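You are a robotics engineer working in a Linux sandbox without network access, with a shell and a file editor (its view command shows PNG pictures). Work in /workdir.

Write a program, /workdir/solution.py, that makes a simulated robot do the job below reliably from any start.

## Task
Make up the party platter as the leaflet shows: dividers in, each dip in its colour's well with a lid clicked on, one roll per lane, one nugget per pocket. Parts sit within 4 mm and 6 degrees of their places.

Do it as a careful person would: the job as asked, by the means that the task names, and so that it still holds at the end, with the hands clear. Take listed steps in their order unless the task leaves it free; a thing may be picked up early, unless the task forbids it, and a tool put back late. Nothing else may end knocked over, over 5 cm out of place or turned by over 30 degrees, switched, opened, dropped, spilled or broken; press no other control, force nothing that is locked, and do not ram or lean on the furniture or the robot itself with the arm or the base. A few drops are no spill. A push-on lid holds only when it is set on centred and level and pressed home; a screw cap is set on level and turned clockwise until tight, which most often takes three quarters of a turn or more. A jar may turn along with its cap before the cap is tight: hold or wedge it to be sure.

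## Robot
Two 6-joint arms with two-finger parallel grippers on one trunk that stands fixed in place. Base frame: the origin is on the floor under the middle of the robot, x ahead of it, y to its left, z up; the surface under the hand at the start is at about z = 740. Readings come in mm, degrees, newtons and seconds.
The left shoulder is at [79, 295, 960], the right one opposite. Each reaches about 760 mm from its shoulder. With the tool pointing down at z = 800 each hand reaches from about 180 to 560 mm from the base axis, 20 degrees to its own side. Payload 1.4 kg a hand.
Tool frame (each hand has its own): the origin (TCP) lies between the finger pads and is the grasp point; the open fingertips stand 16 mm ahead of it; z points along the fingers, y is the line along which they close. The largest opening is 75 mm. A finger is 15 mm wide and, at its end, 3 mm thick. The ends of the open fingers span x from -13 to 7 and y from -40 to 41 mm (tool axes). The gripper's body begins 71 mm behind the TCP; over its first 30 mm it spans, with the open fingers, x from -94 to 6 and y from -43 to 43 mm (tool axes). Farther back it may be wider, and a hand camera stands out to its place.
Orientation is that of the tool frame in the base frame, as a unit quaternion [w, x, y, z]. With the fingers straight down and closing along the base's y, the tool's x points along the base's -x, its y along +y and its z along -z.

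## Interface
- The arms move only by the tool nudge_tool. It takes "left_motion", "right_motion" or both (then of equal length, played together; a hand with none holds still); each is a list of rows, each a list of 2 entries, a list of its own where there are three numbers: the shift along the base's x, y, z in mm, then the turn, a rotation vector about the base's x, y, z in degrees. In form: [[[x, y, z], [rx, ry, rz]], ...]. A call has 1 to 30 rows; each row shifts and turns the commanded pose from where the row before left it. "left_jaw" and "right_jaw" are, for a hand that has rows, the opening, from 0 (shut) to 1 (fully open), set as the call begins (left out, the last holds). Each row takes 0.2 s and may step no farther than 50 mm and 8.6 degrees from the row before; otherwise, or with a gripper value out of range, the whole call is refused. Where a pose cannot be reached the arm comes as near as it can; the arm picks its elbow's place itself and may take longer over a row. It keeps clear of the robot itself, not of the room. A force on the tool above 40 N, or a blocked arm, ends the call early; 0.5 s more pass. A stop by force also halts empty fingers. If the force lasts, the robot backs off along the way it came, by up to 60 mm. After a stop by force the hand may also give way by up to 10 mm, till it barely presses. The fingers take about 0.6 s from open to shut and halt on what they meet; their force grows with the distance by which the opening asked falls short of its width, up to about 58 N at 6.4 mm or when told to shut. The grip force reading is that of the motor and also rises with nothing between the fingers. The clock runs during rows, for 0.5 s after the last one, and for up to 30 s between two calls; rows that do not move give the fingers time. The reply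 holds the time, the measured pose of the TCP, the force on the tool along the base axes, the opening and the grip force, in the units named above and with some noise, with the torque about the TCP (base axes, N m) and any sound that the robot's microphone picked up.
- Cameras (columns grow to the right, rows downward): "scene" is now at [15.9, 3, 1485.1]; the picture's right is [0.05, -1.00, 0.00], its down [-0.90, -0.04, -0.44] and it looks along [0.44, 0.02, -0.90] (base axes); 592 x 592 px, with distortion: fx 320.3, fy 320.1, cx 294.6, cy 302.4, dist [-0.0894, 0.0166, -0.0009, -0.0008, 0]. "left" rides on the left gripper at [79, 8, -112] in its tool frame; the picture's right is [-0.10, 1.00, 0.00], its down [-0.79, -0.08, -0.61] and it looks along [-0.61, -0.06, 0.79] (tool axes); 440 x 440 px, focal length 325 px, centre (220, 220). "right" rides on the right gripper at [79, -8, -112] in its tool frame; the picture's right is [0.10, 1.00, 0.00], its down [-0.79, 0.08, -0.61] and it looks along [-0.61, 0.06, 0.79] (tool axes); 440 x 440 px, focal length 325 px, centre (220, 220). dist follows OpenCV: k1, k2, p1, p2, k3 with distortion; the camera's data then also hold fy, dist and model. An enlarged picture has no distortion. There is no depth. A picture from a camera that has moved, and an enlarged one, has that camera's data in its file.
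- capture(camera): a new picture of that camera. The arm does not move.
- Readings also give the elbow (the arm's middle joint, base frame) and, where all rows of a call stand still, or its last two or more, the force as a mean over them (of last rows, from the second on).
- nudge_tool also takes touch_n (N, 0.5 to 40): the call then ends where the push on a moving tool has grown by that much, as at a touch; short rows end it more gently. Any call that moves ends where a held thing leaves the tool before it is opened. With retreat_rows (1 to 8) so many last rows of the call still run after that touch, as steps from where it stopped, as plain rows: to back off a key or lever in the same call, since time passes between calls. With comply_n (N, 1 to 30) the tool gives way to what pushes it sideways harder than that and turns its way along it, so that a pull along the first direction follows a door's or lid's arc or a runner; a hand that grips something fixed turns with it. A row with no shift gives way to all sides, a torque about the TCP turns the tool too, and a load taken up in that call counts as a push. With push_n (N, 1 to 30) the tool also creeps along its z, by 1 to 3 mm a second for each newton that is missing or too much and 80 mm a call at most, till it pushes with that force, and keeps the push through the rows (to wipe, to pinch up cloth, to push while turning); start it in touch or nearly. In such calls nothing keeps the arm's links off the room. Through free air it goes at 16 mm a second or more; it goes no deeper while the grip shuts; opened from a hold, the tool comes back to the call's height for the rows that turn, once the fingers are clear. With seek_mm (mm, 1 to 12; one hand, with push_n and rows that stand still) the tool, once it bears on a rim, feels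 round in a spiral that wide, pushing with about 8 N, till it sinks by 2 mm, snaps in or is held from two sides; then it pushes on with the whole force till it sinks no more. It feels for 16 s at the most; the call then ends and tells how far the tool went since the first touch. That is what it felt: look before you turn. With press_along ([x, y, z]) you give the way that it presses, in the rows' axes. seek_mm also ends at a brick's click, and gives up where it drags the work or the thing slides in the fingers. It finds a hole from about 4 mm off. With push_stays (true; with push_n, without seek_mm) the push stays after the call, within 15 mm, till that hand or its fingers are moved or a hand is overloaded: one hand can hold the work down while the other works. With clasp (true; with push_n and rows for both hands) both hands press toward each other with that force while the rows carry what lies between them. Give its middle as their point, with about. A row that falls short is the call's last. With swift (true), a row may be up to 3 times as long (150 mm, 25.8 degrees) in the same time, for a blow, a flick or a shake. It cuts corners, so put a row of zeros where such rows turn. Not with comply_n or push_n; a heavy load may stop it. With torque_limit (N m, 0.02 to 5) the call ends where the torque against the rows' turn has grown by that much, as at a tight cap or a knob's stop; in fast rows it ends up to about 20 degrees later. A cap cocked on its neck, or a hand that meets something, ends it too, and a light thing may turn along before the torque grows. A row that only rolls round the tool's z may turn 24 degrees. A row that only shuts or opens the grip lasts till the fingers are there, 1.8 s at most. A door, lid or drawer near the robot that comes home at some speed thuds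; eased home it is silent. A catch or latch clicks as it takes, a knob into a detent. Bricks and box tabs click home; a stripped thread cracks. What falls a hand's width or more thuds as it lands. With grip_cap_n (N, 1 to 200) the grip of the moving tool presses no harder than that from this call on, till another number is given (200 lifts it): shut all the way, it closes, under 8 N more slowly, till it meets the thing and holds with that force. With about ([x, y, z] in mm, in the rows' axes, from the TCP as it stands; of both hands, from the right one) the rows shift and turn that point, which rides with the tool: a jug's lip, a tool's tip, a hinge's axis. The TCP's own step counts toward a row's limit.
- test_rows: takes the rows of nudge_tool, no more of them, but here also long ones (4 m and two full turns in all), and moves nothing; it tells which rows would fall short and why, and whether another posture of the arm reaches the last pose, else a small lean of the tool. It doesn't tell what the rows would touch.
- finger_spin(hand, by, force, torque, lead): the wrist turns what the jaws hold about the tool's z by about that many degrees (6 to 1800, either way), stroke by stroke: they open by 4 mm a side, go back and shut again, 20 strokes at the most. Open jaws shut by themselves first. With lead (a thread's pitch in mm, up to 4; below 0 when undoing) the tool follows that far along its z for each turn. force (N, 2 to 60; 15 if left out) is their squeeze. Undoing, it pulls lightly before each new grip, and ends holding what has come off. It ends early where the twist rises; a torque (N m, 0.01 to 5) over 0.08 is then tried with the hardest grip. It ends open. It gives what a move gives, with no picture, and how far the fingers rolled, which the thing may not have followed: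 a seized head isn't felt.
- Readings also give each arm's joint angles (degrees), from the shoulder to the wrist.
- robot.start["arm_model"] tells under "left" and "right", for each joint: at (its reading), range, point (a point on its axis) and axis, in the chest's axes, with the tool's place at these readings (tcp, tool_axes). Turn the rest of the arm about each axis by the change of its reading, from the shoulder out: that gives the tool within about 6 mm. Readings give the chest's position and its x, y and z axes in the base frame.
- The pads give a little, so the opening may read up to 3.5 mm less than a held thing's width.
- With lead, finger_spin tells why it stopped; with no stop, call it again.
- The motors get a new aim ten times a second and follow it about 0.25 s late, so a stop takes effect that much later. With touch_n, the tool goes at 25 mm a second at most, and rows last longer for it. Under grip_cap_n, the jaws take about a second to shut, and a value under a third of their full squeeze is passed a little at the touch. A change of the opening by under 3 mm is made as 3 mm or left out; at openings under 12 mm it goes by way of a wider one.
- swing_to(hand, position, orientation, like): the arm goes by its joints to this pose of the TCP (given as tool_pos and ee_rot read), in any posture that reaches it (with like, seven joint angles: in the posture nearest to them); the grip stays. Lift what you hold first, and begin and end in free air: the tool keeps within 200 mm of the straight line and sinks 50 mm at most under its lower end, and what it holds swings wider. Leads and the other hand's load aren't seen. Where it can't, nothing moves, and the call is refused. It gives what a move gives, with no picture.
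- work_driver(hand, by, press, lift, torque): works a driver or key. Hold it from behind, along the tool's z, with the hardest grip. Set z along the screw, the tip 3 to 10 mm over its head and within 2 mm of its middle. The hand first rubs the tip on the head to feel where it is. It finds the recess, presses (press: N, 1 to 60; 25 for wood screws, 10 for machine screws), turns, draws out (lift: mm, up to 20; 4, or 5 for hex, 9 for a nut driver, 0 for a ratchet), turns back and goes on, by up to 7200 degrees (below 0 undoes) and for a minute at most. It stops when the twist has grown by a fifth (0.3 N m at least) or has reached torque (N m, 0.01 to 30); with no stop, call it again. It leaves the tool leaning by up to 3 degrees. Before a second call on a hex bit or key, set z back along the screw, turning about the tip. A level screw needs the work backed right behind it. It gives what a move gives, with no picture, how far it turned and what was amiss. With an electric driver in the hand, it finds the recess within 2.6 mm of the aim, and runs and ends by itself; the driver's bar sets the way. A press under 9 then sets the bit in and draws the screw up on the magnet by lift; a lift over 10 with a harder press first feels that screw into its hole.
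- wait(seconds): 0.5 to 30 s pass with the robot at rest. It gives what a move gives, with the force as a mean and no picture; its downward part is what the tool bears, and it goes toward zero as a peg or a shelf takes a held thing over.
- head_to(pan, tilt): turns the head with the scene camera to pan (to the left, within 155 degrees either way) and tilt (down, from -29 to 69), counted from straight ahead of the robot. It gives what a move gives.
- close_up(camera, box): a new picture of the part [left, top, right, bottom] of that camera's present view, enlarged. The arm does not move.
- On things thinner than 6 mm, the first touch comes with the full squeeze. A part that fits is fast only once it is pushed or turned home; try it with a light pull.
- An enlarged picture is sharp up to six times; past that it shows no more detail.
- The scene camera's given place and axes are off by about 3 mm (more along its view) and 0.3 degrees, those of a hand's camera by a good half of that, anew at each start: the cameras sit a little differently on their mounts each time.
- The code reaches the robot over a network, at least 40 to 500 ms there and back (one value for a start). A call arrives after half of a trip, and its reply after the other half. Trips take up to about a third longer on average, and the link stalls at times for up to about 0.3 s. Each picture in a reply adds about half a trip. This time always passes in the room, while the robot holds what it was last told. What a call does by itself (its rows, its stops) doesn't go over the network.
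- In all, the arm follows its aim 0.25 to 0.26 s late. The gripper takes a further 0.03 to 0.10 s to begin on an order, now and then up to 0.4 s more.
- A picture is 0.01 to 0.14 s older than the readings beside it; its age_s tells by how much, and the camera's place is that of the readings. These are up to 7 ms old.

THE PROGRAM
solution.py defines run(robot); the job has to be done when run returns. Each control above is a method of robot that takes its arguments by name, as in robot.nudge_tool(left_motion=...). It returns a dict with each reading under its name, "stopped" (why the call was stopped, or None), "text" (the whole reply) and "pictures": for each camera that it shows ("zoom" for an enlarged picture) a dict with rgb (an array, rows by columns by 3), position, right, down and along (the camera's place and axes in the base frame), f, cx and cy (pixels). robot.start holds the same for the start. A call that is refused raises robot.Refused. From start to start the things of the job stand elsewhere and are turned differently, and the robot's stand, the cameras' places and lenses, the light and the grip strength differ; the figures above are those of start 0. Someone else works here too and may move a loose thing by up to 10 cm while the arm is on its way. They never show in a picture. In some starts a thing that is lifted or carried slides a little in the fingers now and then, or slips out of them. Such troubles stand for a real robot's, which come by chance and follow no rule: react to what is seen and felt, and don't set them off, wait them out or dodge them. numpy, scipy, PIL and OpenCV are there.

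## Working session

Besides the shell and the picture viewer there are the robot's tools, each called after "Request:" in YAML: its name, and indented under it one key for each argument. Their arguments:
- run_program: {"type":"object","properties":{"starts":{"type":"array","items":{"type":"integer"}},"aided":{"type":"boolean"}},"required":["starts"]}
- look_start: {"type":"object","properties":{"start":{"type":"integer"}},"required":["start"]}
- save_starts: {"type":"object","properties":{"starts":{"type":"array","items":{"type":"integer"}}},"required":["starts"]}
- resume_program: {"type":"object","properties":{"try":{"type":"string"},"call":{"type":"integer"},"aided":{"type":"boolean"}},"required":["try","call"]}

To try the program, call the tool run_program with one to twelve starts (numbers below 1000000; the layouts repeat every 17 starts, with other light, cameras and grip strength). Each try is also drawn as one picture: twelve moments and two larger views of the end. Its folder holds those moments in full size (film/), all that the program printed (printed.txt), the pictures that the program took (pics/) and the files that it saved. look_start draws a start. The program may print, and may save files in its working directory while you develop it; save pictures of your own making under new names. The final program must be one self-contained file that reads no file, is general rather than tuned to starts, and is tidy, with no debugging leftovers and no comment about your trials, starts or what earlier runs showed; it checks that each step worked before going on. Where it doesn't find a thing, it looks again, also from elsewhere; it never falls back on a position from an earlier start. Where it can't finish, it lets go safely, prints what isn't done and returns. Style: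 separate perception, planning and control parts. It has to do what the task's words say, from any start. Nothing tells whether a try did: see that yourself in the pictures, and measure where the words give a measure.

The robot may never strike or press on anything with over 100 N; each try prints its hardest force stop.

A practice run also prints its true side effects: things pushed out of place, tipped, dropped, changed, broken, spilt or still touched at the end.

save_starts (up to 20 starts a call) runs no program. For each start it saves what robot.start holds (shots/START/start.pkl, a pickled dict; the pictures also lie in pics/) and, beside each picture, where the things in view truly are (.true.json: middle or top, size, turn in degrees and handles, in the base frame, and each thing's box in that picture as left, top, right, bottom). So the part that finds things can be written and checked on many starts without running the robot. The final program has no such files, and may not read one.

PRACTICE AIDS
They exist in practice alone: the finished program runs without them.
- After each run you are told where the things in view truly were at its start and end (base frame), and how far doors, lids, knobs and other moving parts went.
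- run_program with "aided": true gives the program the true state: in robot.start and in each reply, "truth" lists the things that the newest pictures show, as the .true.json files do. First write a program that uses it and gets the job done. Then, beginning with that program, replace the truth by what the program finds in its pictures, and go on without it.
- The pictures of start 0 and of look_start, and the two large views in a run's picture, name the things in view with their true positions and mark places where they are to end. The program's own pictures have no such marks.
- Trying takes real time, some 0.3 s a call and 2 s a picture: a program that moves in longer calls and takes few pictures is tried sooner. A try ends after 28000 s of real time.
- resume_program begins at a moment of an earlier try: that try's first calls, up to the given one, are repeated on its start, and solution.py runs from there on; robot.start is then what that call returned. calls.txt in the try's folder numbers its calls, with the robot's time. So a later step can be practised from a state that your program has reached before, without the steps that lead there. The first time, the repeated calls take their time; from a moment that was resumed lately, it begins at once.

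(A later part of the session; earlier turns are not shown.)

```bash
cd /workdir; cat src/20_robot.py src/40_views.py
```

```text
# ======================================================================================
# The robot's build
# ======================================================================================

SIDE = {"left": -1, "right": 1}
JOINT_LOW = np.array([-148.0, -88, 32, -87, 4, -116])
JOINT_HIGH = np.array([173.0, 118, 170, 87, 176, 116])
UPPER_ARM, FOREARM, WRIST_LINK = 264.0, np.array([-60.0, 0, 245]), 74.0
WRIST_TO_TCP = np.array([44.0, 0, 166.25])
FULL_GAP = 75.0
FINGER_TIP = 16.0
PAD_GIVE = 1.0

# A finger as the hand's camera sees it; y counts outward from the pad.
FINGER_OUTLINE = np.array([[5.5, 0.6, 15.6], [8.8, 1.7, 11.3], [8.5, 4.4, -4.6], [8.3, 12.8, -29.7],
                           [9.4, 22, -53], [8.2, 24, -64.8], [-60, 3, -70], [-41.2, 2, -25.2],
                           [-15.5, 0.7, 2.4], [-6.8, 0.8, 14]])
PLATE_LOW, PLATE_HIGH = np.array([-110.0, -430, 796]), np.array([160.0, 430, 857])   # the arms stand on it


def shoulder(hand):
    return np.array([60.0, -300.0 * SIDE[hand], 960.0])


def pointing(yaw=0.0, tilt=0.0, lean=0.0):
    """Fingers down, tilted away from the camera's side and leaning along the closing line."""
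    return rz(yaw) @ rx(lean) @ ry(180 - tilt)


def camera_mount(hand):
    s = -SIDE[hand]
    axes = np.array([[-0.0975 * s, 0.9952, 0], [-0.7872, -0.077 * s, -0.6119], [-0.609, -0.0598 * s, 0.7909]])
    return frame([79, 7.7 * s, -112.5], rot(rotvec(axes.T)))


def chain(hand, q):
    """The joints' origins from the shoulder to the wrist, and the tool's pose."""
    s, q = SIDE[hand], np.moveaxis(q, -1, 0)
    R = rz(s * q[0])
    points = [shoulder(hand) + R @ [20, 0, 0]]
    for angle, link in zip(q[1:4], (UPPER_ARM * UP, FOREARM, WRIST_LINK * UP)):
        R = R @ ry(angle)
        points.append(points[-1] + R @ link)
    R = R @ rx(s * (q[4] - 90)) @ rz(s * q[5])
    return np.array(points), frame(points[-1] + R @ WRIST_TO_TCP, R)


def forward(hand, q):
    return chain(hand, q)[1]


def solve_joints(hand, T):
    """Joint angles for one tool pose or a stack of them; NaN where the arm is too short."""
    s = SIDE[hand]
    R = T[..., :3, :3]
    w = T[..., :3, 3] - R @ WRIST_TO_TCP - shoulder(hand)
    azimuth = np.arctan2(w[..., 1], w[..., 0])
    c, n = np.cos(azimuth)[..., None], np.sin(azimuth)[..., None]
    ahead, across = c * R[..., 0, :] + n * R[..., 1, :], c * R[..., 1, :] - n * R[..., 0, :]
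    pitch = np.arctan2(ahead[..., 2], R[..., 2, 2]) % (2 * np.pi)
    r = np.hypot(w[..., 0], w[..., 1]) - 20 - WRIST_LINK * np.sin(pitch)
    z = w[..., 2] - WRIST_LINK * np.cos(pitch)
    length = norm(FOREARM)
    cosine = (r * r + z * z - UPPER_ARM ** 2 - length ** 2) / (2 * UPPER_ARM * length)
    bend = np.arccos(np.where(abs(cosine) <= 1, cosine, np.nan))
    q2 = np.arctan2(r, z) - np.arctan2(length * np.sin(bend), UPPER_ARM + length * np.cos(bend))
    q3 = bend + np.arctan2(-FOREARM[0], FOREARM[2])
    q5 = np.pi / 2 - s * np.arcsin(np.clip(across[..., 2], -1, 1))
    q6 = s * np.arctan2(across[..., 0], across[..., 1])
    return np.stack([s * azimuth, q2, q3, pitch - q2 - q3, q5, q6], -1) / DEG


def droop(hand, q):
    """How far the hand's weight bends each joint beyond its reading."""
    points, tool = chain(hand, q)
    weight_at = points[-1] + tool[:3, :3] @ [5, 0, 55]
    levers = (weight_at - points[:3]) @ rz(SIDE[hand] * q[0])[:, 0]
    return np.r_[0, levers * [0.0017, -0.0023, 0.0097] + [-0.14, 0.89, -0.17], 0, 0]


class ArmModel:
    """Links an arm's readings to its true pose, given its twelve errors.

    These are an offset on each joint, a shift of the arm as a whole and a shift of its camera.
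    The readings are trimmed so that the joints' offsets do not move the tool straight ahead of
    the shoulder.
    """
    DOUBT = [0.3] * 3 + [2.1] * 3 + [0.7] * 3 + [1.4] * 3

    def __init__(self, hand, errors):
        self.hand, self.offsets = hand, errors[:6]
        ahead = frame(shoulder(hand) + [340, 0, -160], pointing())
        trim = ahead[:3, 3] - forward(hand, solve_joints(hand, ahead) + self.offsets)[:3, 3]
        root = shoulder(hand) + trim + errors[6:9] + [0.1, 0.5 * SIDE[hand], -2.9]
        self.base = frame(root, ry(-1.0)) @ frame(-shoulder(hand))
        self.mount = shifted(camera_mount(hand), errors[9:])

    def true_pose(self, read):
        q = read + self.offsets
        return self.base @ forward(self.hand, q + droop(self.hand, q))

    def rough_pose(self, q):
        return self.base @ forward(self.hand, q + self.offsets)

    def rough_joints(self, true):
        """The readings at a true pose, but for the droop."""
        return solve_joints(self.hand, inverse(self.base) @ true) - self.offsets

    def joints(self, true):
        q = self.rough_joints(true)
        if np.isnan(q).any():
            return q
        bent = q + self.offsets
        return q - droop(self.hand, bent - droop(self.hand, bent))


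# ======================================================================================
# Perception: pictures and edge fitting
# ======================================================================================

def stated_pose(picture):
    axes = np.column_stack([picture[k] for k in ("right", "down", "along")])
    return frame(picture["position"], rot(rotvec(axes)))


def sample(image, uv):
    uv = (uv - 0.5).astype(np.float32)
    return cv2.remap(image, uv[..., 0], uv[..., 1], cv2.INTER_LINEAR, borderMode=cv2.BORDER_REPLICATE)


def fill(mask, uv, value=1):
    cv2.fillPoly(mask, [np.round((np.clip(uv, -1e5, 1e5) - 0.5) * 4).astype(np.int32)], value, shift=2)


class View:
    """A picture, where its camera stood, and which of its pixels the robot itself covers."""

    def __init__(self, picture, pose, camera):
        self.camera, self.pose, self.stated = camera, pose, stated_pose(picture)
        self.rgb = np.asarray(picture["rgb"])[..., :3].astype(np.float32)
        self.focal = np.array([picture["f"], picture.get("fy", picture["f"])])
        self.centre = np.array([picture["cx"], picture["cy"]])
        self.distortion = picture.get("dist")
        self.covered = np.zeros(self.rgb.shape[:2], np.uint8)
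        self.layers = {}

    @property
    def eye(self):
        return self.pose[:3, 3]

    def local(self, points):
        return (np.asarray(points, float) - self.eye) @ self.pose[:3, :3]

    def project(self, points):
        X = self.local(points)
        xy = X[..., :2] / np.maximum(X[..., 2:], 1.0)
        if self.distortion is not None:
            k1, k2, p1, p2 = self.distortion[:4]
            x, y = xy[..., 0], xy[..., 1]
            r = x * x + y * y
            g = 1 + k1 * r + k2 * r * r
            xy = np.stack([x * g + 2 * p1 * x * y + p2 * (r + 2 * x * x),
                           y * g + p1 * (r + 2 * y * y) + 2 * p2 * x * y], -1)
        return xy * self.focal + self.centre

    def scale(self, point):
        """Pixels per mm at a point."""
        return self.focal[0] / max(self.local(point)[2], 1.0)

    def clear(self, uv, covered=None):
        """Which pixels lie inside the picture and are not covered."""
        covered = self.covered if covered is None else covered
        size = np.array(covered.shape[::-1])
        at = np.clip(uv, 0, size - 1).astype(int)
        return ((uv > 2) & (uv < size - 2)).all(-1) & (covered[at[..., 1], at[..., 0]] == 0)

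    def layer(self, make):
        if make not in self.layers:
            self.layers[make] = make(self).astype(np.float32)
        return self.layers[make]

    def cover(self, mask, points, margin=1.0):
        """Marks in a mask what a convex body hides."""
        near, depth = 20.0, self.local(points)[:, 2:]
        ahead = depth[:, 0] > near
        if ahead.any():
            a, b, da, db = points[ahead, None], points[None, ~ahead], depth[ahead, None], depth[None, ~ahead]
            points = np.vstack([points[ahead], (a + (b - a) * (da - near) / (da - db)).reshape(-1, 3)])
            hull = cv2.convexHull(np.clip(self.project(points), -1e4, 1e4).astype(np.float32))[:, 0]
            fill(mask, hull)
            width = int(np.clip(2 * margin * self.scale(points.mean(0)), 1, 60))
            cv2.polylines(mask, [hull.astype(np.int32)], True, 1, width)

    def cover_hand(self, tool, gap):
        for side in (-1, 1):
            finger = (FINGER_OUTLINE + [0, gap / 2, 0]) * [1, side, 1]
            fill(self.covered, self.project(apply(tool, finger)))
        body = [(6, -70, -66), (6, 70, -66), (20, 70, -110), (20, -70, -110)]
        fill(self.covered, self.project(apply(tool, body)))
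        self.covered = cv2.dilate(self.covered, np.ones((7, 7)))

    def cover_arm(self, hand, q):
        points, tool = chain(hand, q)
        points = np.vstack([shoulder(hand) - UP * 60, points])
        for link, radius in zip(zip(points, points[1:]), (42, 42, 42, 48)):
            self.cover(self.covered, np.vstack([end + block([radius] * 3) for end in link]))
        for low, high in (((-94, -62, -170), (10, 62, -50)), ((-45, -52, -50), (10, 52, 16)),
                          ((0, -22, -145), (105, 22, -110))):
            self.cover(self.covered, apply(tool, box(low, high)))

    def flatten(self, image, grid, covered=None):
        """The image as it would look from straight above, and where that is known."""
        uv = self.project(grid)
        seen = self.clear(uv, covered) & (self.local(grid)[..., 2] > 20)
        return sample(image, uv), seen


def ground_grid(low, high, z, step):
    x, y = np.meshgrid(np.arange(low[0], high[0], step), np.arange(low[1], high[1], step), indexing="ij")
    return np.stack([x, y, np.full_like(x, z, dtype=float)], -1)


def smooth(image, sigma):
    return cv2.GaussianBlur(image.astype(np.float32), (0, 0), sigma)


def outside_box(points, half, rounding=0.0):
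    """The distance from the outline of a rounded rectangle, below zero inside."""
    d = abs(points[..., :2]) - half[:2] + rounding
    return np.linalg.norm(np.maximum(d, 0), axis=-1) + np.minimum(d.max(-1), 0) - rounding


def search_shape(view, image, grid, bands, size, yaws, count=1, apart=0, covered=None):
    """Slides a shape over a top view of the image; gives the best places as (score, pose).

    bands(points) tells which points lie in the shape's bright band and which in its dark one.
    """
    top, seen = view.flatten(image, grid, covered)
    step = grid[1, 0, 0] - grid[0, 0, 0]
    y, x, width, length = cv2.boundingRect(seen.astype(np.uint8))
    if not width:
        return []
    top, seen, grid = (a[x:x + length, y:y + width].astype(np.float32) for a in (top, seen, grid))
    size = np.ceil(size / step) * step
    around = ground_grid((-size, -size), (size + 0.1, size + 0.1), 0, step)

    def mean(band):
        kernel = (band / band.sum()).astype(np.float32)
        total, share = (cv2.filter2D(a, -1, kernel, borderType=cv2.BORDER_CONSTANT) for a in (top * seen, seen))
        return total / np.maximum(share, 0.05), share

    scores = []
    for yaw in yaws:
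        (bright, share), (dark, dark_share) = map(mean, bands(around @ rz(yaw)))
        scores.append((bright - dark) * ramp(np.minimum(share, dark_share + 0.2), 0.4, 0.9) ** 0.5)
    score, turn, found = np.max(scores, 0), np.argmax(scores, 0), []
    for _ in range(count):
        at = np.unravel_index(score.argmax(), score.shape)
        found.append((float(score[at]), frame(grid[at], rz(yaws[turn[at]]))))
        score[np.linalg.norm(grid - grid[at], axis=-1) < apart] = -1
    return found


@dataclass
class Edges:
    """Points of a model at which a layer of the picture falls off, or shows a bright stripe."""
    points: np.ndarray
    outward: np.ndarray        # across the edge, at right angles to the line of sight
    layer: object
    least: float               # the weakest step that counts
    half_width: float = 0.0    # of a stripe, in pixels
    weight: float = 1.0
    farther: float = 1.0       # how many times farther than others they are looked for
    sure: bool = True          # whether they show against any background


def across(view, points, tangents, outward):
    m = unit(np.cross(tangents, points - view.eye))
    return m * np.sign((m * outward).sum(-1, keepdims=True))


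def silhouette(view, points, spacing):
    """Evenly spread points on the outline of a convex body, and the directions out of it."""
    uv = view.project(points).astype(np.float32)
    ring = points[cv2.convexHull(uv, returnPoints=False)[:, 0]]
    ring = np.vstack([ring, ring[:1]])
    run = np.r_[0, np.cumsum(np.linalg.norm(np.diff(view.project(ring), axis=0), axis=1))]
    step = spacing * view.scale(points.mean(0))

    def at(s):
        return np.column_stack([np.interp(s % run[-1], run, ring[:, k]) for k in range(3)])

    s = np.linspace(0, run[-1], max(int(run[-1] / step), 8), endpoint=False)
    found = at(s)
    return found, across(view, found, at(s + step / 2) - at(s - step / 2), found - points.mean(0))


def find_edges(view, edges, reach, covered=None):
    """Looks across each edge. Gives its offset in mm, whether it is in view and whether it was found."""
    uv = view.project(edges.points)
    normal = unit(edges.outward @ view.pose[:3, :2])
    tangent = normal[:, ::-1] * [1, -1]
    pixels = ((view.project(edges.points + edges.outward) - uv) * normal).sum(1)
    span = max(reach * float(np.median(pixels)), 1.5)
    offsets = np.linspace(-span, span, min(2 * int(span * 3) + 1, 81))
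    image = view.layer(edges.layer)

    def line(at):
        return sum(sample(image, uv[:, None] + normal[:, None] * at[..., None] + tangent[:, None] * k)
                   for k in (-1.5, 0, 1.5)) / 3

    def fall(at):
        at = np.broadcast_to(at, (len(uv), len(offsets)))
        return line(at - 0.8) - line(at + 0.8)

    width = np.reshape(edges.half_width, (-1, 1))
    step = np.minimum(fall(offsets + width), -fall(offsets - width)) if width.any() else fall(offsets)
    best = (step * (1 - 0.4 * (offsets / span) ** 2)).argmax(1)
    inner = best.clip(1, len(offsets) - 2)
    a, b, c = (step[np.arange(len(uv)), inner + k] for k in (-1, 0, 1))
    offset = offsets[inner] + (offsets[1] - offsets[0]) * np.clip((a - c) / np.minimum(a - 2 * b + c, -1e-6) / 2, -1, 1)
    visible = view.clear(uv, covered) & (view.local(edges.points)[:, 2] > 20)
    found = visible & (best == inner) & (b > edges.least) & view.clear(uv + normal * offset[:, None], covered)
    return offset / np.maximum(pixels, 1e-3), visible, found


@dataclass
class Fit:
    pose: np.ndarray
    information: np.ndarray    # what the edges alone tell of the pose
    matched: int
    visible: int

    @property
    def share(self):
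        return self.matched / max(self.visible, 1)


def fit_pose(edges_at, expected, doubt, reaches, noise, start=None, swell=1e-3):
    """Moves a model until its edges lie on those of the pictures.

    edges_at(pose) lists (view, edges, covered). doubt is the covariance of the expected pose,
    reaches tell how far to look in each round, noise is the scatter of one edge point, and swell
    is by how much the whole outline may be wider or narrower than the model's.
    """
    pose = expected if start is None else start
    prior = np.diag(np.full(7, swell ** -2.0))
    prior[:6, :6] = np.linalg.inv(doubt)
    fit = Fit(pose, np.zeros((6, 6)), 0, 0)
    for reach in reaches:
        rows, offsets, weights, visible = [np.zeros((0, 7))], [np.zeros(0)], [np.zeros((0, 2))], 0
        for view, edges, covered in edges_at(pose):
            if len(edges.points):
                offset, shown, found = find_edges(view, edges, reach * edges.farther, covered)
                m = edges.outward[found]
                rows.append(np.c_[m, np.cross(edges.points[found] - pose[:3, 3], m) * DEG, np.ones(len(m))])
                offsets.append(offset[found])
                weights.append(np.tile([edges.weight, edges.farther], (len(m), 1)))
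                visible += int((shown if edges.sure else found).sum())
        J, offset, (weight, farther) = np.vstack(rows), np.concatenate(offsets), np.vstack(weights).T
        away, change = np.r_[difference(expected, pose), 0], np.zeros(7)
        for width in np.geomspace(max(reach, noise), max(reach / 5, noise), 6):
            w = weight / (1 + ((offset - J @ change) / (width * farther)) ** 2) ** 2 / noise ** 2
            information = J.T @ (J * w[:, None])
            change = np.linalg.solve(information + prior, J.T @ (w * offset) + prior @ away)
        pose = changed(pose, change[:6])
        fit = Fit(pose, information[:6, :6], int((abs(offset - J @ change) < 1.5 * noise).sum()), visible)
    return fit


def spread(shift, turn):
    return np.diag(np.r_[np.broadcast_to(shift, 3), np.broadcast_to(turn, 3)] ** 2.0)
```

```bash
cd /workdir; cat dev/trace.py dev/dbg.py; cat dev/s.sh dev/u.sh dev/ed.py; ls runs | tail -20; ls dev
```

```text
# ---- development tracing
import time as _t, traceback as _tb
def _desc(m):
    R=m.grip[:3,:3]; lean=np.degrees(np.arcsin(R[2,1])); tilt=np.degrees(np.arctan2(-R[2,0],-R[2,2])); yaw=np.degrees(np.arctan2(-R[0,1],R[1,1]))
    return '%s %s(%d,%d)->(%d,%d)%s c%.1f y%d t%d l%d a%d g%d/%d/%d'%(m.hand[0],m.part.kind.name,*m.part.centre[:2],*m.goal[:2,3],'' if m.place else '*',m.cost,round(yaw),round(tilt),round(lean),m.grip[0,3]*(m.part.kind in(ROLL,DIVIDER)),m.width,m.pick_gap,m.release_gap)
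def _wrap(cls,name,before=None,after=None):
    f=getattr(cls,name)
    def g(*a,**k):
        c=before(*a,**k) if before else None
        o=f(*a,**k)
        if after: after(o,c,*a,**k)
        return o
    setattr(cls,name,g)
_S={'lag':[],'fits':[],'n':0}
def _n(): return '#%d'%(len(_S['log'].log)-1)
def _tr(part):
    L=_S['log'].log; tr=next((o['truth'] for _,_,o in L[::-1][:3] if o.get('truth')),None)
    if not tr: return ''
    c=[t for t in tr if part.kind.name in t['name'] and norm(np.array(t['centre'])-part.centre)<25]
    if not c: return ''
    t=min(c,key=lambda t:norm(np.array(t['centre'])-part.centre))
    return 'ERR %s yaw %.0f tilt %s'%(part.centre-t['centre'],0 if part.kind.round else wrap(heading(part.pose)-t['yaw']-90*(part.kind is DIVIDER),180),t['tilt'])
def _ap(o,c,s,m): say('  seen',_n(),difference(m.part.pose,c),_S['fit'],_tr(m.part))
def _ab(s,m): say(_n(),'t%d'%s.arms[m.hand].reply['t'],'MOVE',_desc(m)); return m.part.pose
_wrap(Hands,'approach',_ab,_ap)
_fp=fit_part
def fit_part(kind,views,expected,doubt,start=None,reach=5.0):
    f=_fp(kind,views,expected,doubt,start,reach); _S['lastfit']=(kind.name,f.matched,f.visible); return f
def _loc(o,c,s,part,views,reach=6):
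    if reach==9 or _S.get('want'): _S['fit']=(o.matched,o.visible)
_wrap(Table,'locate',None,_loc)
def _si(o,c,s,v): say('  sight',_n(),v.camera,o,_S['pf'],difference(v.pose,c)[:3]) if not o or _S.get('v') else None
_pf=fit_platter
def fit_platter(*a,**k): f=_pf(*a,**k); _S['pf']=(f.matched,f.visible); return f
_wrap(Table,'sight',lambda s,v:v.pose,_si)
_wrap(Hands,'weigh_up_load',lambda s,p:s.load.held,lambda o,c,s,p:say('  held',_n(),difference(s.load.held,c),_S['lastfit'],'platter',_S.get('pf'),_tr(s.load.move.part)))
def _cd(s,*a): _S['cd']=len(_S['log'].log)
_wrap(Arm,'come_down',_cd,lambda o,c,s,goal,*a:say('  down',_n(),len(_S['log'].log)-_S['cd'],'miss',difference(s.pose,goal),'' if o else 'JAM'))
_wrap(Arm,'shut',None,lambda o,c,s,force:say('  shut',s.gap,s.reply[s.hand+'_finger_force']))
_wrap(Arm,'set_gap',None,lambda o,c,s,gap:say('  gap short',_n(),gap,s.gap) if abs(gap-s.gap)>2 else None)
_wrap(Hands,'clear_tips',lambda s,arm,*a:(arm.pose,_n()),lambda o,c,s,arm,*a:say('  tips up',_n(),difference(arm.pose,c[0])[:3]) if _n()!=c[1] else None)
def print(*a,**k):
    import builtins
    if not str(a[0]).startswith('Trying'): builtins.print(*a,**k)
_wrap(Arm,'push_down',lambda s,f,**k:s.pose,lambda o,c,s,f,**k:say('  push',f,s.reply.get('heard'),difference(s.pose,c),s.reply[s.hand+'_contact_force'],s.reply['stopped'] or '',s.reply['text'].split('head pan')[1][20:] if k else ''))
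def _cp(o,c,s,m): say('  put',_n(),_S['fit'],difference(m.part.pose,s.table.goal(m.place) if m.place else m.goal)[:3],np.array(s.table.miss(m.part,m.place)) if m.place else '',_tr(m.part)); _S['want']=0
_wrap(Hands,'check_put',lambda s,m:_S.update(want=1),_cp)
_wrap(Job,'recover',lambda s,e:say(_n(),'SETBACK',e,_S.get('fit')))
_wrap(Job,'survey',None,lambda o,c,s:say(_n(),'survey',[len(s.table.parts_of(k)) for k,_ in LEAFLET_STEPS]))
_wrap(Hands,'look_at',None,lambda o,c,s,arm,t,*a:say(_n(),'look',arm.hand,t,bool(o)) if not o or _S.get('ready') else None)
def _rd(o,c,s): _S['ready']=1; say('ready',[len(s.table.parts_of(k)) for k,_ in LEAFLET_STEPS],'platter',s.calibration.state[30:],'offsets',s.calibration.state[9:12],s.calibration.state[21:24])
_wrap(Job,'get_ready',None,_rd)
_wrap(Table,'review',None,lambda o,c,s,v,p:say('  gone',_n(),[(q.kind.name,q.centre) for q in o]) if o else None)
def _fo(o,c,s,path,speed,gap=None,rest=2): _S['lag'].append((s.hand,c[0],np.array(path),s.joints,c[1],s.lead,speed,len(_S['log'].log)-1))
_wrap(Arm,'follow',lambda s,*a,**k:(s.joints,s.lead),_fo)
def _se(o,c,s,*a,**k):
    x={k:v for k,v in s.reply.items() if k.split('_')[0].split()[0] not in('left','right','chest','head','t','text','truth','pictures') and v}
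    if x: say('  reply',_n(),x)
_wrap(Arm,'send',None,_se)
def _cv(o,c,s,camera,picture): _S.setdefault('views',[]).append((len(_S['log'].log)-1,camera,s.table.calibration.state.copy(),s.table.calibration.covariance.copy(),[(p.kind.name,p.pose,p.hue) for p in s.table.parts],{h:a.reply for h,a in s.arms.items()}))
_wrap(Cameras,'view',None,_cv)
def _rp(s):
    T=s.table; _S['world']=(T.boards,T.leaflet,T.clips,[p.hue for p in T.places])
    say('END',_n(),'t',s.arms['left'].reply['t'],[(pl.kind.name[0],*np.round(T.miss(T.occupant(pl),pl),1).tolist()) if T.occupant(pl) else None for pl in T.places]); say('platter',s.calibration.state[30:])
_wrap(Job,'report',_rp)
_wrap(Job,'__init__',None,lambda o,c,s,r:_S.update(job=s))
_run=run
def run(robot):
    robot=_S['log']=Log(robot); t0=_t.time()
    try: _run(robot)
    except Exception: say(_tb.format_exc()); print('CRASH',_tb.format_exc()[-600:])
    finally:
        T=_S['job'].table; say('real %.0f s'%(_t.time()-t0)); robot.save(); _pk.dump({'lag':_S['lag'],'views':_S.get('views'),'world':(T.boards,T.leaflet,T.clips,[p.hue for p in T.places])},open('dev.pkl','wb'))

import pickle as _pk
np.set_printoptions(precision=1,suppress=True,linewidth=200,floatmode='fixed',sign=' ')
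class Log:
    def __init__(s,robot): s.r=robot; s.log=[('start',{},robot.start)]; s.start=robot.start; s.Refused=robot.Refused
    def __getattr__(s,n):
        def f(**k):
            o=getattr(s.r,n)(**k); s.log.append((n,k,o)); return o
        return f
    def save(s): _pk.dump(s.log,open('log.pkl','wb'))
_out=open('out.txt','w')
def say(*a): print(*a,file=_out,flush=True)
#!/bin/bash
# short view of a run's trace: moves and anything unusual
grep -v "^  seen\|^  shut\|^  push 12\|^  held\|^  down.*] $\|look" runs/$1*/out.txt | sed 's/ERR.*//' | cut -c1-${2:-150} | awk '/MOVE/{printf "\n%s",$0; next} /^  put/{printf " => %s %s", $(NF-1), $NF; next} /push.*snap/{printf " snap"; next} {printf "\n%s",$0}'; echo
#!/bin/bash
# only the unusual moves of a run
dev/s.sh $1 ${2:-150} | grep -v "tips up.*\] *$" | awk '/MOVE/ && !/\*/ { c=$6; sub(/c/,"",c); if ($0 ~ /=>/ && $(NF-1-($NF=="snap"))+0<2.8 && $(NF-($NF=="snap"))+0<4) next } /tips up.*=>/ {if ($(NF-1-($NF=="snap"))+0<2.8 && $(NF-($NF=="snap"))+0<4) next} {print}'
def sub(f,a,b,c=1):
    import glob
    f=glob.glob('/workdir/src/%s*'%f)[0] if '/' not in f else f
    s=open(f).read(); assert a in s,(f,a); open(f,'w').write(s.replace(a,b,c))
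012_start6
013_start6
014_start7
015_start8
016_start8
017_start7
017_start8
018_start7
019_start7
020_start7
021_start7
022_start1
022_start3
022_start7
022_start8
023_start7
024_start0
024_start1
024_start3
024_start4
a1.py
a2.py
a3.py
a4.py
a5.py
a6.py
a7.py
a8.py
c1.py
c2.py
c3.py
c4.py
c5.py
c6.py
c7.py
c8.py
d1.py
d2.py
d3.py
data.py
dbg.py
ds.py
e1.py
e2.py
e20.py
e21.py
e22.py
e23.py
e3.py
e4.py
ed.py
h1.py
h2.py
h3.py
h4.py
h5.py
kin.py
l.py
mk.py
mont.py
n1.py
n10.py
n2.py
n3.py
n4.py
n5.py
n6.py
n7.py
n8.py
n9.py
p1.py
p2.py
r.py
s.sh
t1.py
t10.py
t11.py
t2.py
t3.py
t4.py
t5.py
t6.py
t7.py
t8.py
t9.py
trace.py
trk.py
u.sh
v.py
v1.py
v2.py
vis.py
w.py
w2.py
x0.py
x1.py
x2.py
x3.py
```

```bash
cd /workdir; cat dev/d2.py; cat dev/p2.py; cat dev/w.py; grep -n "covered" src/50* src/57*; cat dev/v.py dev/r.py
```

```text
from r import *
S=pickle.load(open('/workdir/tmp/div.pkl','rb'))
for s in S:
    if not s['first']: continue
    for v in s['views'][1:]:
        if v.camera=='scene': continue
        P=frame(np.array(s['truth']['centre']),rz(heading(s['prior']))); eye=apply(inverse(P),v.eye); sd=np.sign(eye[1]); out=[]
        for z,y in((19,-2*sd),(-19,2*sd)):
            pts=apply(P,np.linspace((-110,y,z),(110,y,z),40)); m=across(v,pts,P[:3,0],UP*z); o,vis,f=find_edges(v,Edges(pts,m,green,.1),5,v.mask); out.append(np.median(o[f]/abs(m[f,2])) if f.any() else np.nan)
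        for x in(-120,120):
            pts=apply(P,[(x,2*sd,z) for z in range(-12,14,3)]); m=across(v,pts,UP,P[:3,0]*x); o,vis,f=find_edges(v,Edges(pts,m,green,.1),6,v.mask); out.append(np.median(o[f]) if f.any() else np.nan)
        print(s['run'],s['n'],'top,bottom,ends',np.array(out),'elev %.0f'%np.degrees(np.arctan2(eye[2],abs(eye[1]))))
from w import *
k=int(sys.argv[1]); T=world(k); kind=KINDS[sys.argv[2]]
part=min(T.parts_of(kind),key=lambda p:p.centre[0]); print(part.centre,heading(part.pose),[p.centre for p in T.around(part,110)],'board',[b[:2,3] for b in T.boards],[heading(b) for b in T.boards])
room=Room(T,without=part); G=GRIPS[kind]; foot=part.corners[:,2].min()
R=G.tools[:,:3,:3]; lean=np.degrees(np.arcsin(R[:,2,1])).round(); tilt=np.degrees(np.arctan2(-R[:,2,0],-R[:,2,2])).round()
for hand in ('left',):
    m=T.calibration.arm(hand); tools=part.pose@G.tools; q=m.rough_joints(tools); slack=np.nan_to_num(np.minimum(q-JOINT_LOW,JOINT_HIGH-q),nan=-1)
    reach=slack.min(-1)>0; s0=np.isfinite(strain(m,tools,34)); ab=hovering(tools,foot); s1=np.isfinite(strain(m,ab,34)); s2=np.isfinite(strain(m,shifted(tools,(ab-tools)[:,:3,3]*.3),34))
    cl=room.clearance(tools,hand_points(28,33.5),1)
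    for l in np.unique(lean):
        a=lean==l; print(l,a.sum(),'reach',(a&reach).sum(),'plate',(a&s0).sum(),'above',(a&s0&s1&s2).sum(),'best clearance',cl[a&s0].max(initial=-99).round(1),cl[a&s0&s1&s2].max(initial=-99).round(1),'limit',(slack[a]<=0).sum(0))
import sys; sys.path[:0]=['dev','.']
from lib import *; import pickle,time
from PIL import Image
np.set_printoptions(precision=1,suppress=True,linewidth=200,floatmode='fixed',sign=' ')
KINDS={k.name:k for k,_ in LEAFLET_STEPS}
def world(k):
    st,boards,leaflet,parts,hues=pickle.load(open('/workdir/tmp/W.pkl','rb'))[k]
    c=Calibration(); c.state=st.copy(); T=Table(c); T.boards,T.leaflet=boards,leaflet
    T.parts=[Part(KINDS[n],p,h) for n,p,h in parts]
    for p,h in zip(T.places,hues): p.hue=h
    return T
def plan_view(T,s=0.45,label=''):
    im=np.full((int(720*s),int(1200*s),3),235,np.uint8)
    def px(P): P=np.asarray(P); return np.c_[(600-P[:,1])*s,(820-P[:,0])*s].astype(np.float32)
    def poly(P,c,f=True):
        h=cv2.convexHull(px(P)).round().astype(np.int32)
        cv2.fillPoly(im,[h],c) if f else cv2.polylines(im,[h],True,c,1)
    for b in T.boards: poly(apply(b,block([*BOARD_HALF,0])),(215,200,190))
    poly(apply(T.leaflet,LEAFLET),(255,255,255)); poly(box(PLATE_LOW,PLATE_HIGH),(90,90,90))
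    poly(apply(T.platter,block([*PLATTER_HALF,0])),(40,40,40))
    for pl in T.places: poly(apply(T.goal(pl),pl.kind.hull),(120,120,120),False)
    for p in T.parts: poly(p.corners,{'divider':(0,140,0),'dip':(200,0,80),'lid':(90,160,255),'roll':(200,130,30),'nugget':(150,80,0)}[p.kind.name])
    cv2.putText(im,label,(5,20),0,0.7,(0,0,0),2)
    return im
def mont(ims,cols,name):
    h=max(i.shape[0] for i in ims); w=max(i.shape[1] for i in ims); M=np.zeros((h*((len(ims)-1)//cols+1),w*cols,3),np.uint8)
    for n,i in enumerate(ims):
        i=np.clip(i,0,255).astype(np.uint8); i=i if i.ndim==3 else np.dstack([i]*3); M[n//cols*h:n//cols*h+i.shape[0],n%cols*w:n%cols*w+i.shape[1]]=i
    Image.fromarray(M).save('/workdir/tmp/'+name+'.png')
if __name__=='__main__':
    mont([plan_view(world(k),0.4,str(k)) for k in range(17)],4,'worlds')
def from_quaternion(q):
    v = np.asarray(q[1:], float)
    return rot(unit(v) * 2 * np.arctan2(norm(v), q[0]) / DEG)
src/50_platter.py:43:def platter_edges(view, pose, covered, walls):
src/50_platter.py:58:    return [(view, edges, covered) for edges in found]
src/50_platter.py:61:def fit_platter(view, expected, doubt, covered=None, start=None, wide=False):
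src/50_platter.py:63:        start = fit_pose(lambda T: platter_edges(view, T, covered, False), expected, doubt, (7, 7, 4), 1.0, start).pose
src/50_platter.py:64:    return fit_pose(lambda T: platter_edges(view, T, covered, True), expected, doubt, (3, 2, 1.2), 0.5, start)
src/50_platter.py:69:    colour = smooth(np.clip((view.layer(colourfulness) - 0.25) * 5, 0, 1), 2.5) * (view.covered == 0)
src/57_furniture.py:5:    return np.where(view.covered, 0.6, ramp(slope, 0.01, 0.05))
from r import *
# python3 v.py RUN kind n n n ... : crops of the highest/nearest part of a kind with its model
R=Run(sys.argv[1]); kind=KINDS[sys.argv[2]]; ims=[]
for a in sys.argv[3:]:
    n,*xy=map(int,a.split(',')); n=min(k for k in R.views if k>=n); T,v,arms=R.at(n); ok=T.sight(v)
    p=nearest(T,np.array(xy),kind) if xy else max(T.parts_of(kind),key=lambda p:p.centre[2])
    ims.append(crop(v,p.centre,part_edges(v,kind,p.pose),T.hiding(v,p),max(kind.half[0]*1.25,60),360)); cv2.putText(ims[-1],'%d %s'%(n,v.camera),(5,20),0,.6,(255,255,0),2)
mont(ims,min(len(ims),5),'a')
import sys; sys.path[:0]=['/workdir/dev','/workdir']
from w import *
class FakeRobot:
    def __init__(s,start): s.start=start
class Run:
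    def __init__(s,name):
        import glob; d=glob.glob('/workdir/runs/%s*'%name)[0]; s.dir=d
        s.log=pickle.load(open(d+'/log.pkl','rb')); s.dev=pickle.load(open(d+'/dev.pkl','rb')); s.views={v[0]:v for v in s.dev['views']}
    def at(s,n):
        _,cam,st,cov,parts,replies=s.views[n]
        c=Calibration(); c.state=st.copy(); c.covariance=cov.copy(); T=Table(c); T.boards,T.leaflet,T.clips,hues=s.dev['world']
        T.parts=[Part(KINDS[k],p,h) for k,p,h in parts]
        for p,h in zip(T.places,hues): p.hue=h
        arms={h:Arm(FakeRobot(replies[h]),h,c) for h in SIDE}
        pics=s.log[n][2]['pictures']; pic=pics['zoom'] if 'zoom' in pics else pics[cam]
        return T,Cameras(None,arms,T).view(cam,pic),arms
def crop(v,centre,edges,mask=None,r=42,size=300,reach=1.2,img=None,gain=1):
    u=v.project(centre); s=v.scale(centre)*r; k=size/(2*s)
    img=v.rgb if img is None else img
    M=np.array([[k,0,size/2-k*(u[0]-.5)],[0,k,size/2-k*(u[1]-.5)]]); im=(cv2.warpAffine(img.astype(np.float32),M,(size,size),flags=cv2.INTER_CUBIC)*gain).clip(0,255).astype(np.uint8).copy()
    if im.ndim==2: im=np.dstack([im]*3).copy()
    for e in edges:
        if not len(e.points): continue
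        o,vis,f=find_edges(v,e,reach,mask); uv=(v.project(e.points)-u)*k+size/2
        for a,b,c,d in zip(uv,o,vis,f): cv2.circle(im,tuple(int(x) for x in a),1,(0,255,0) if d and abs(b)<.9 else (255,0,0) if c else (0,0,255),-1)
    return im
def nearest(T,xy,kind=None): return min([p for p in T.parts if kind in(None,p.kind)],key=lambda p:norm(p.centre[:2]-xy))
```

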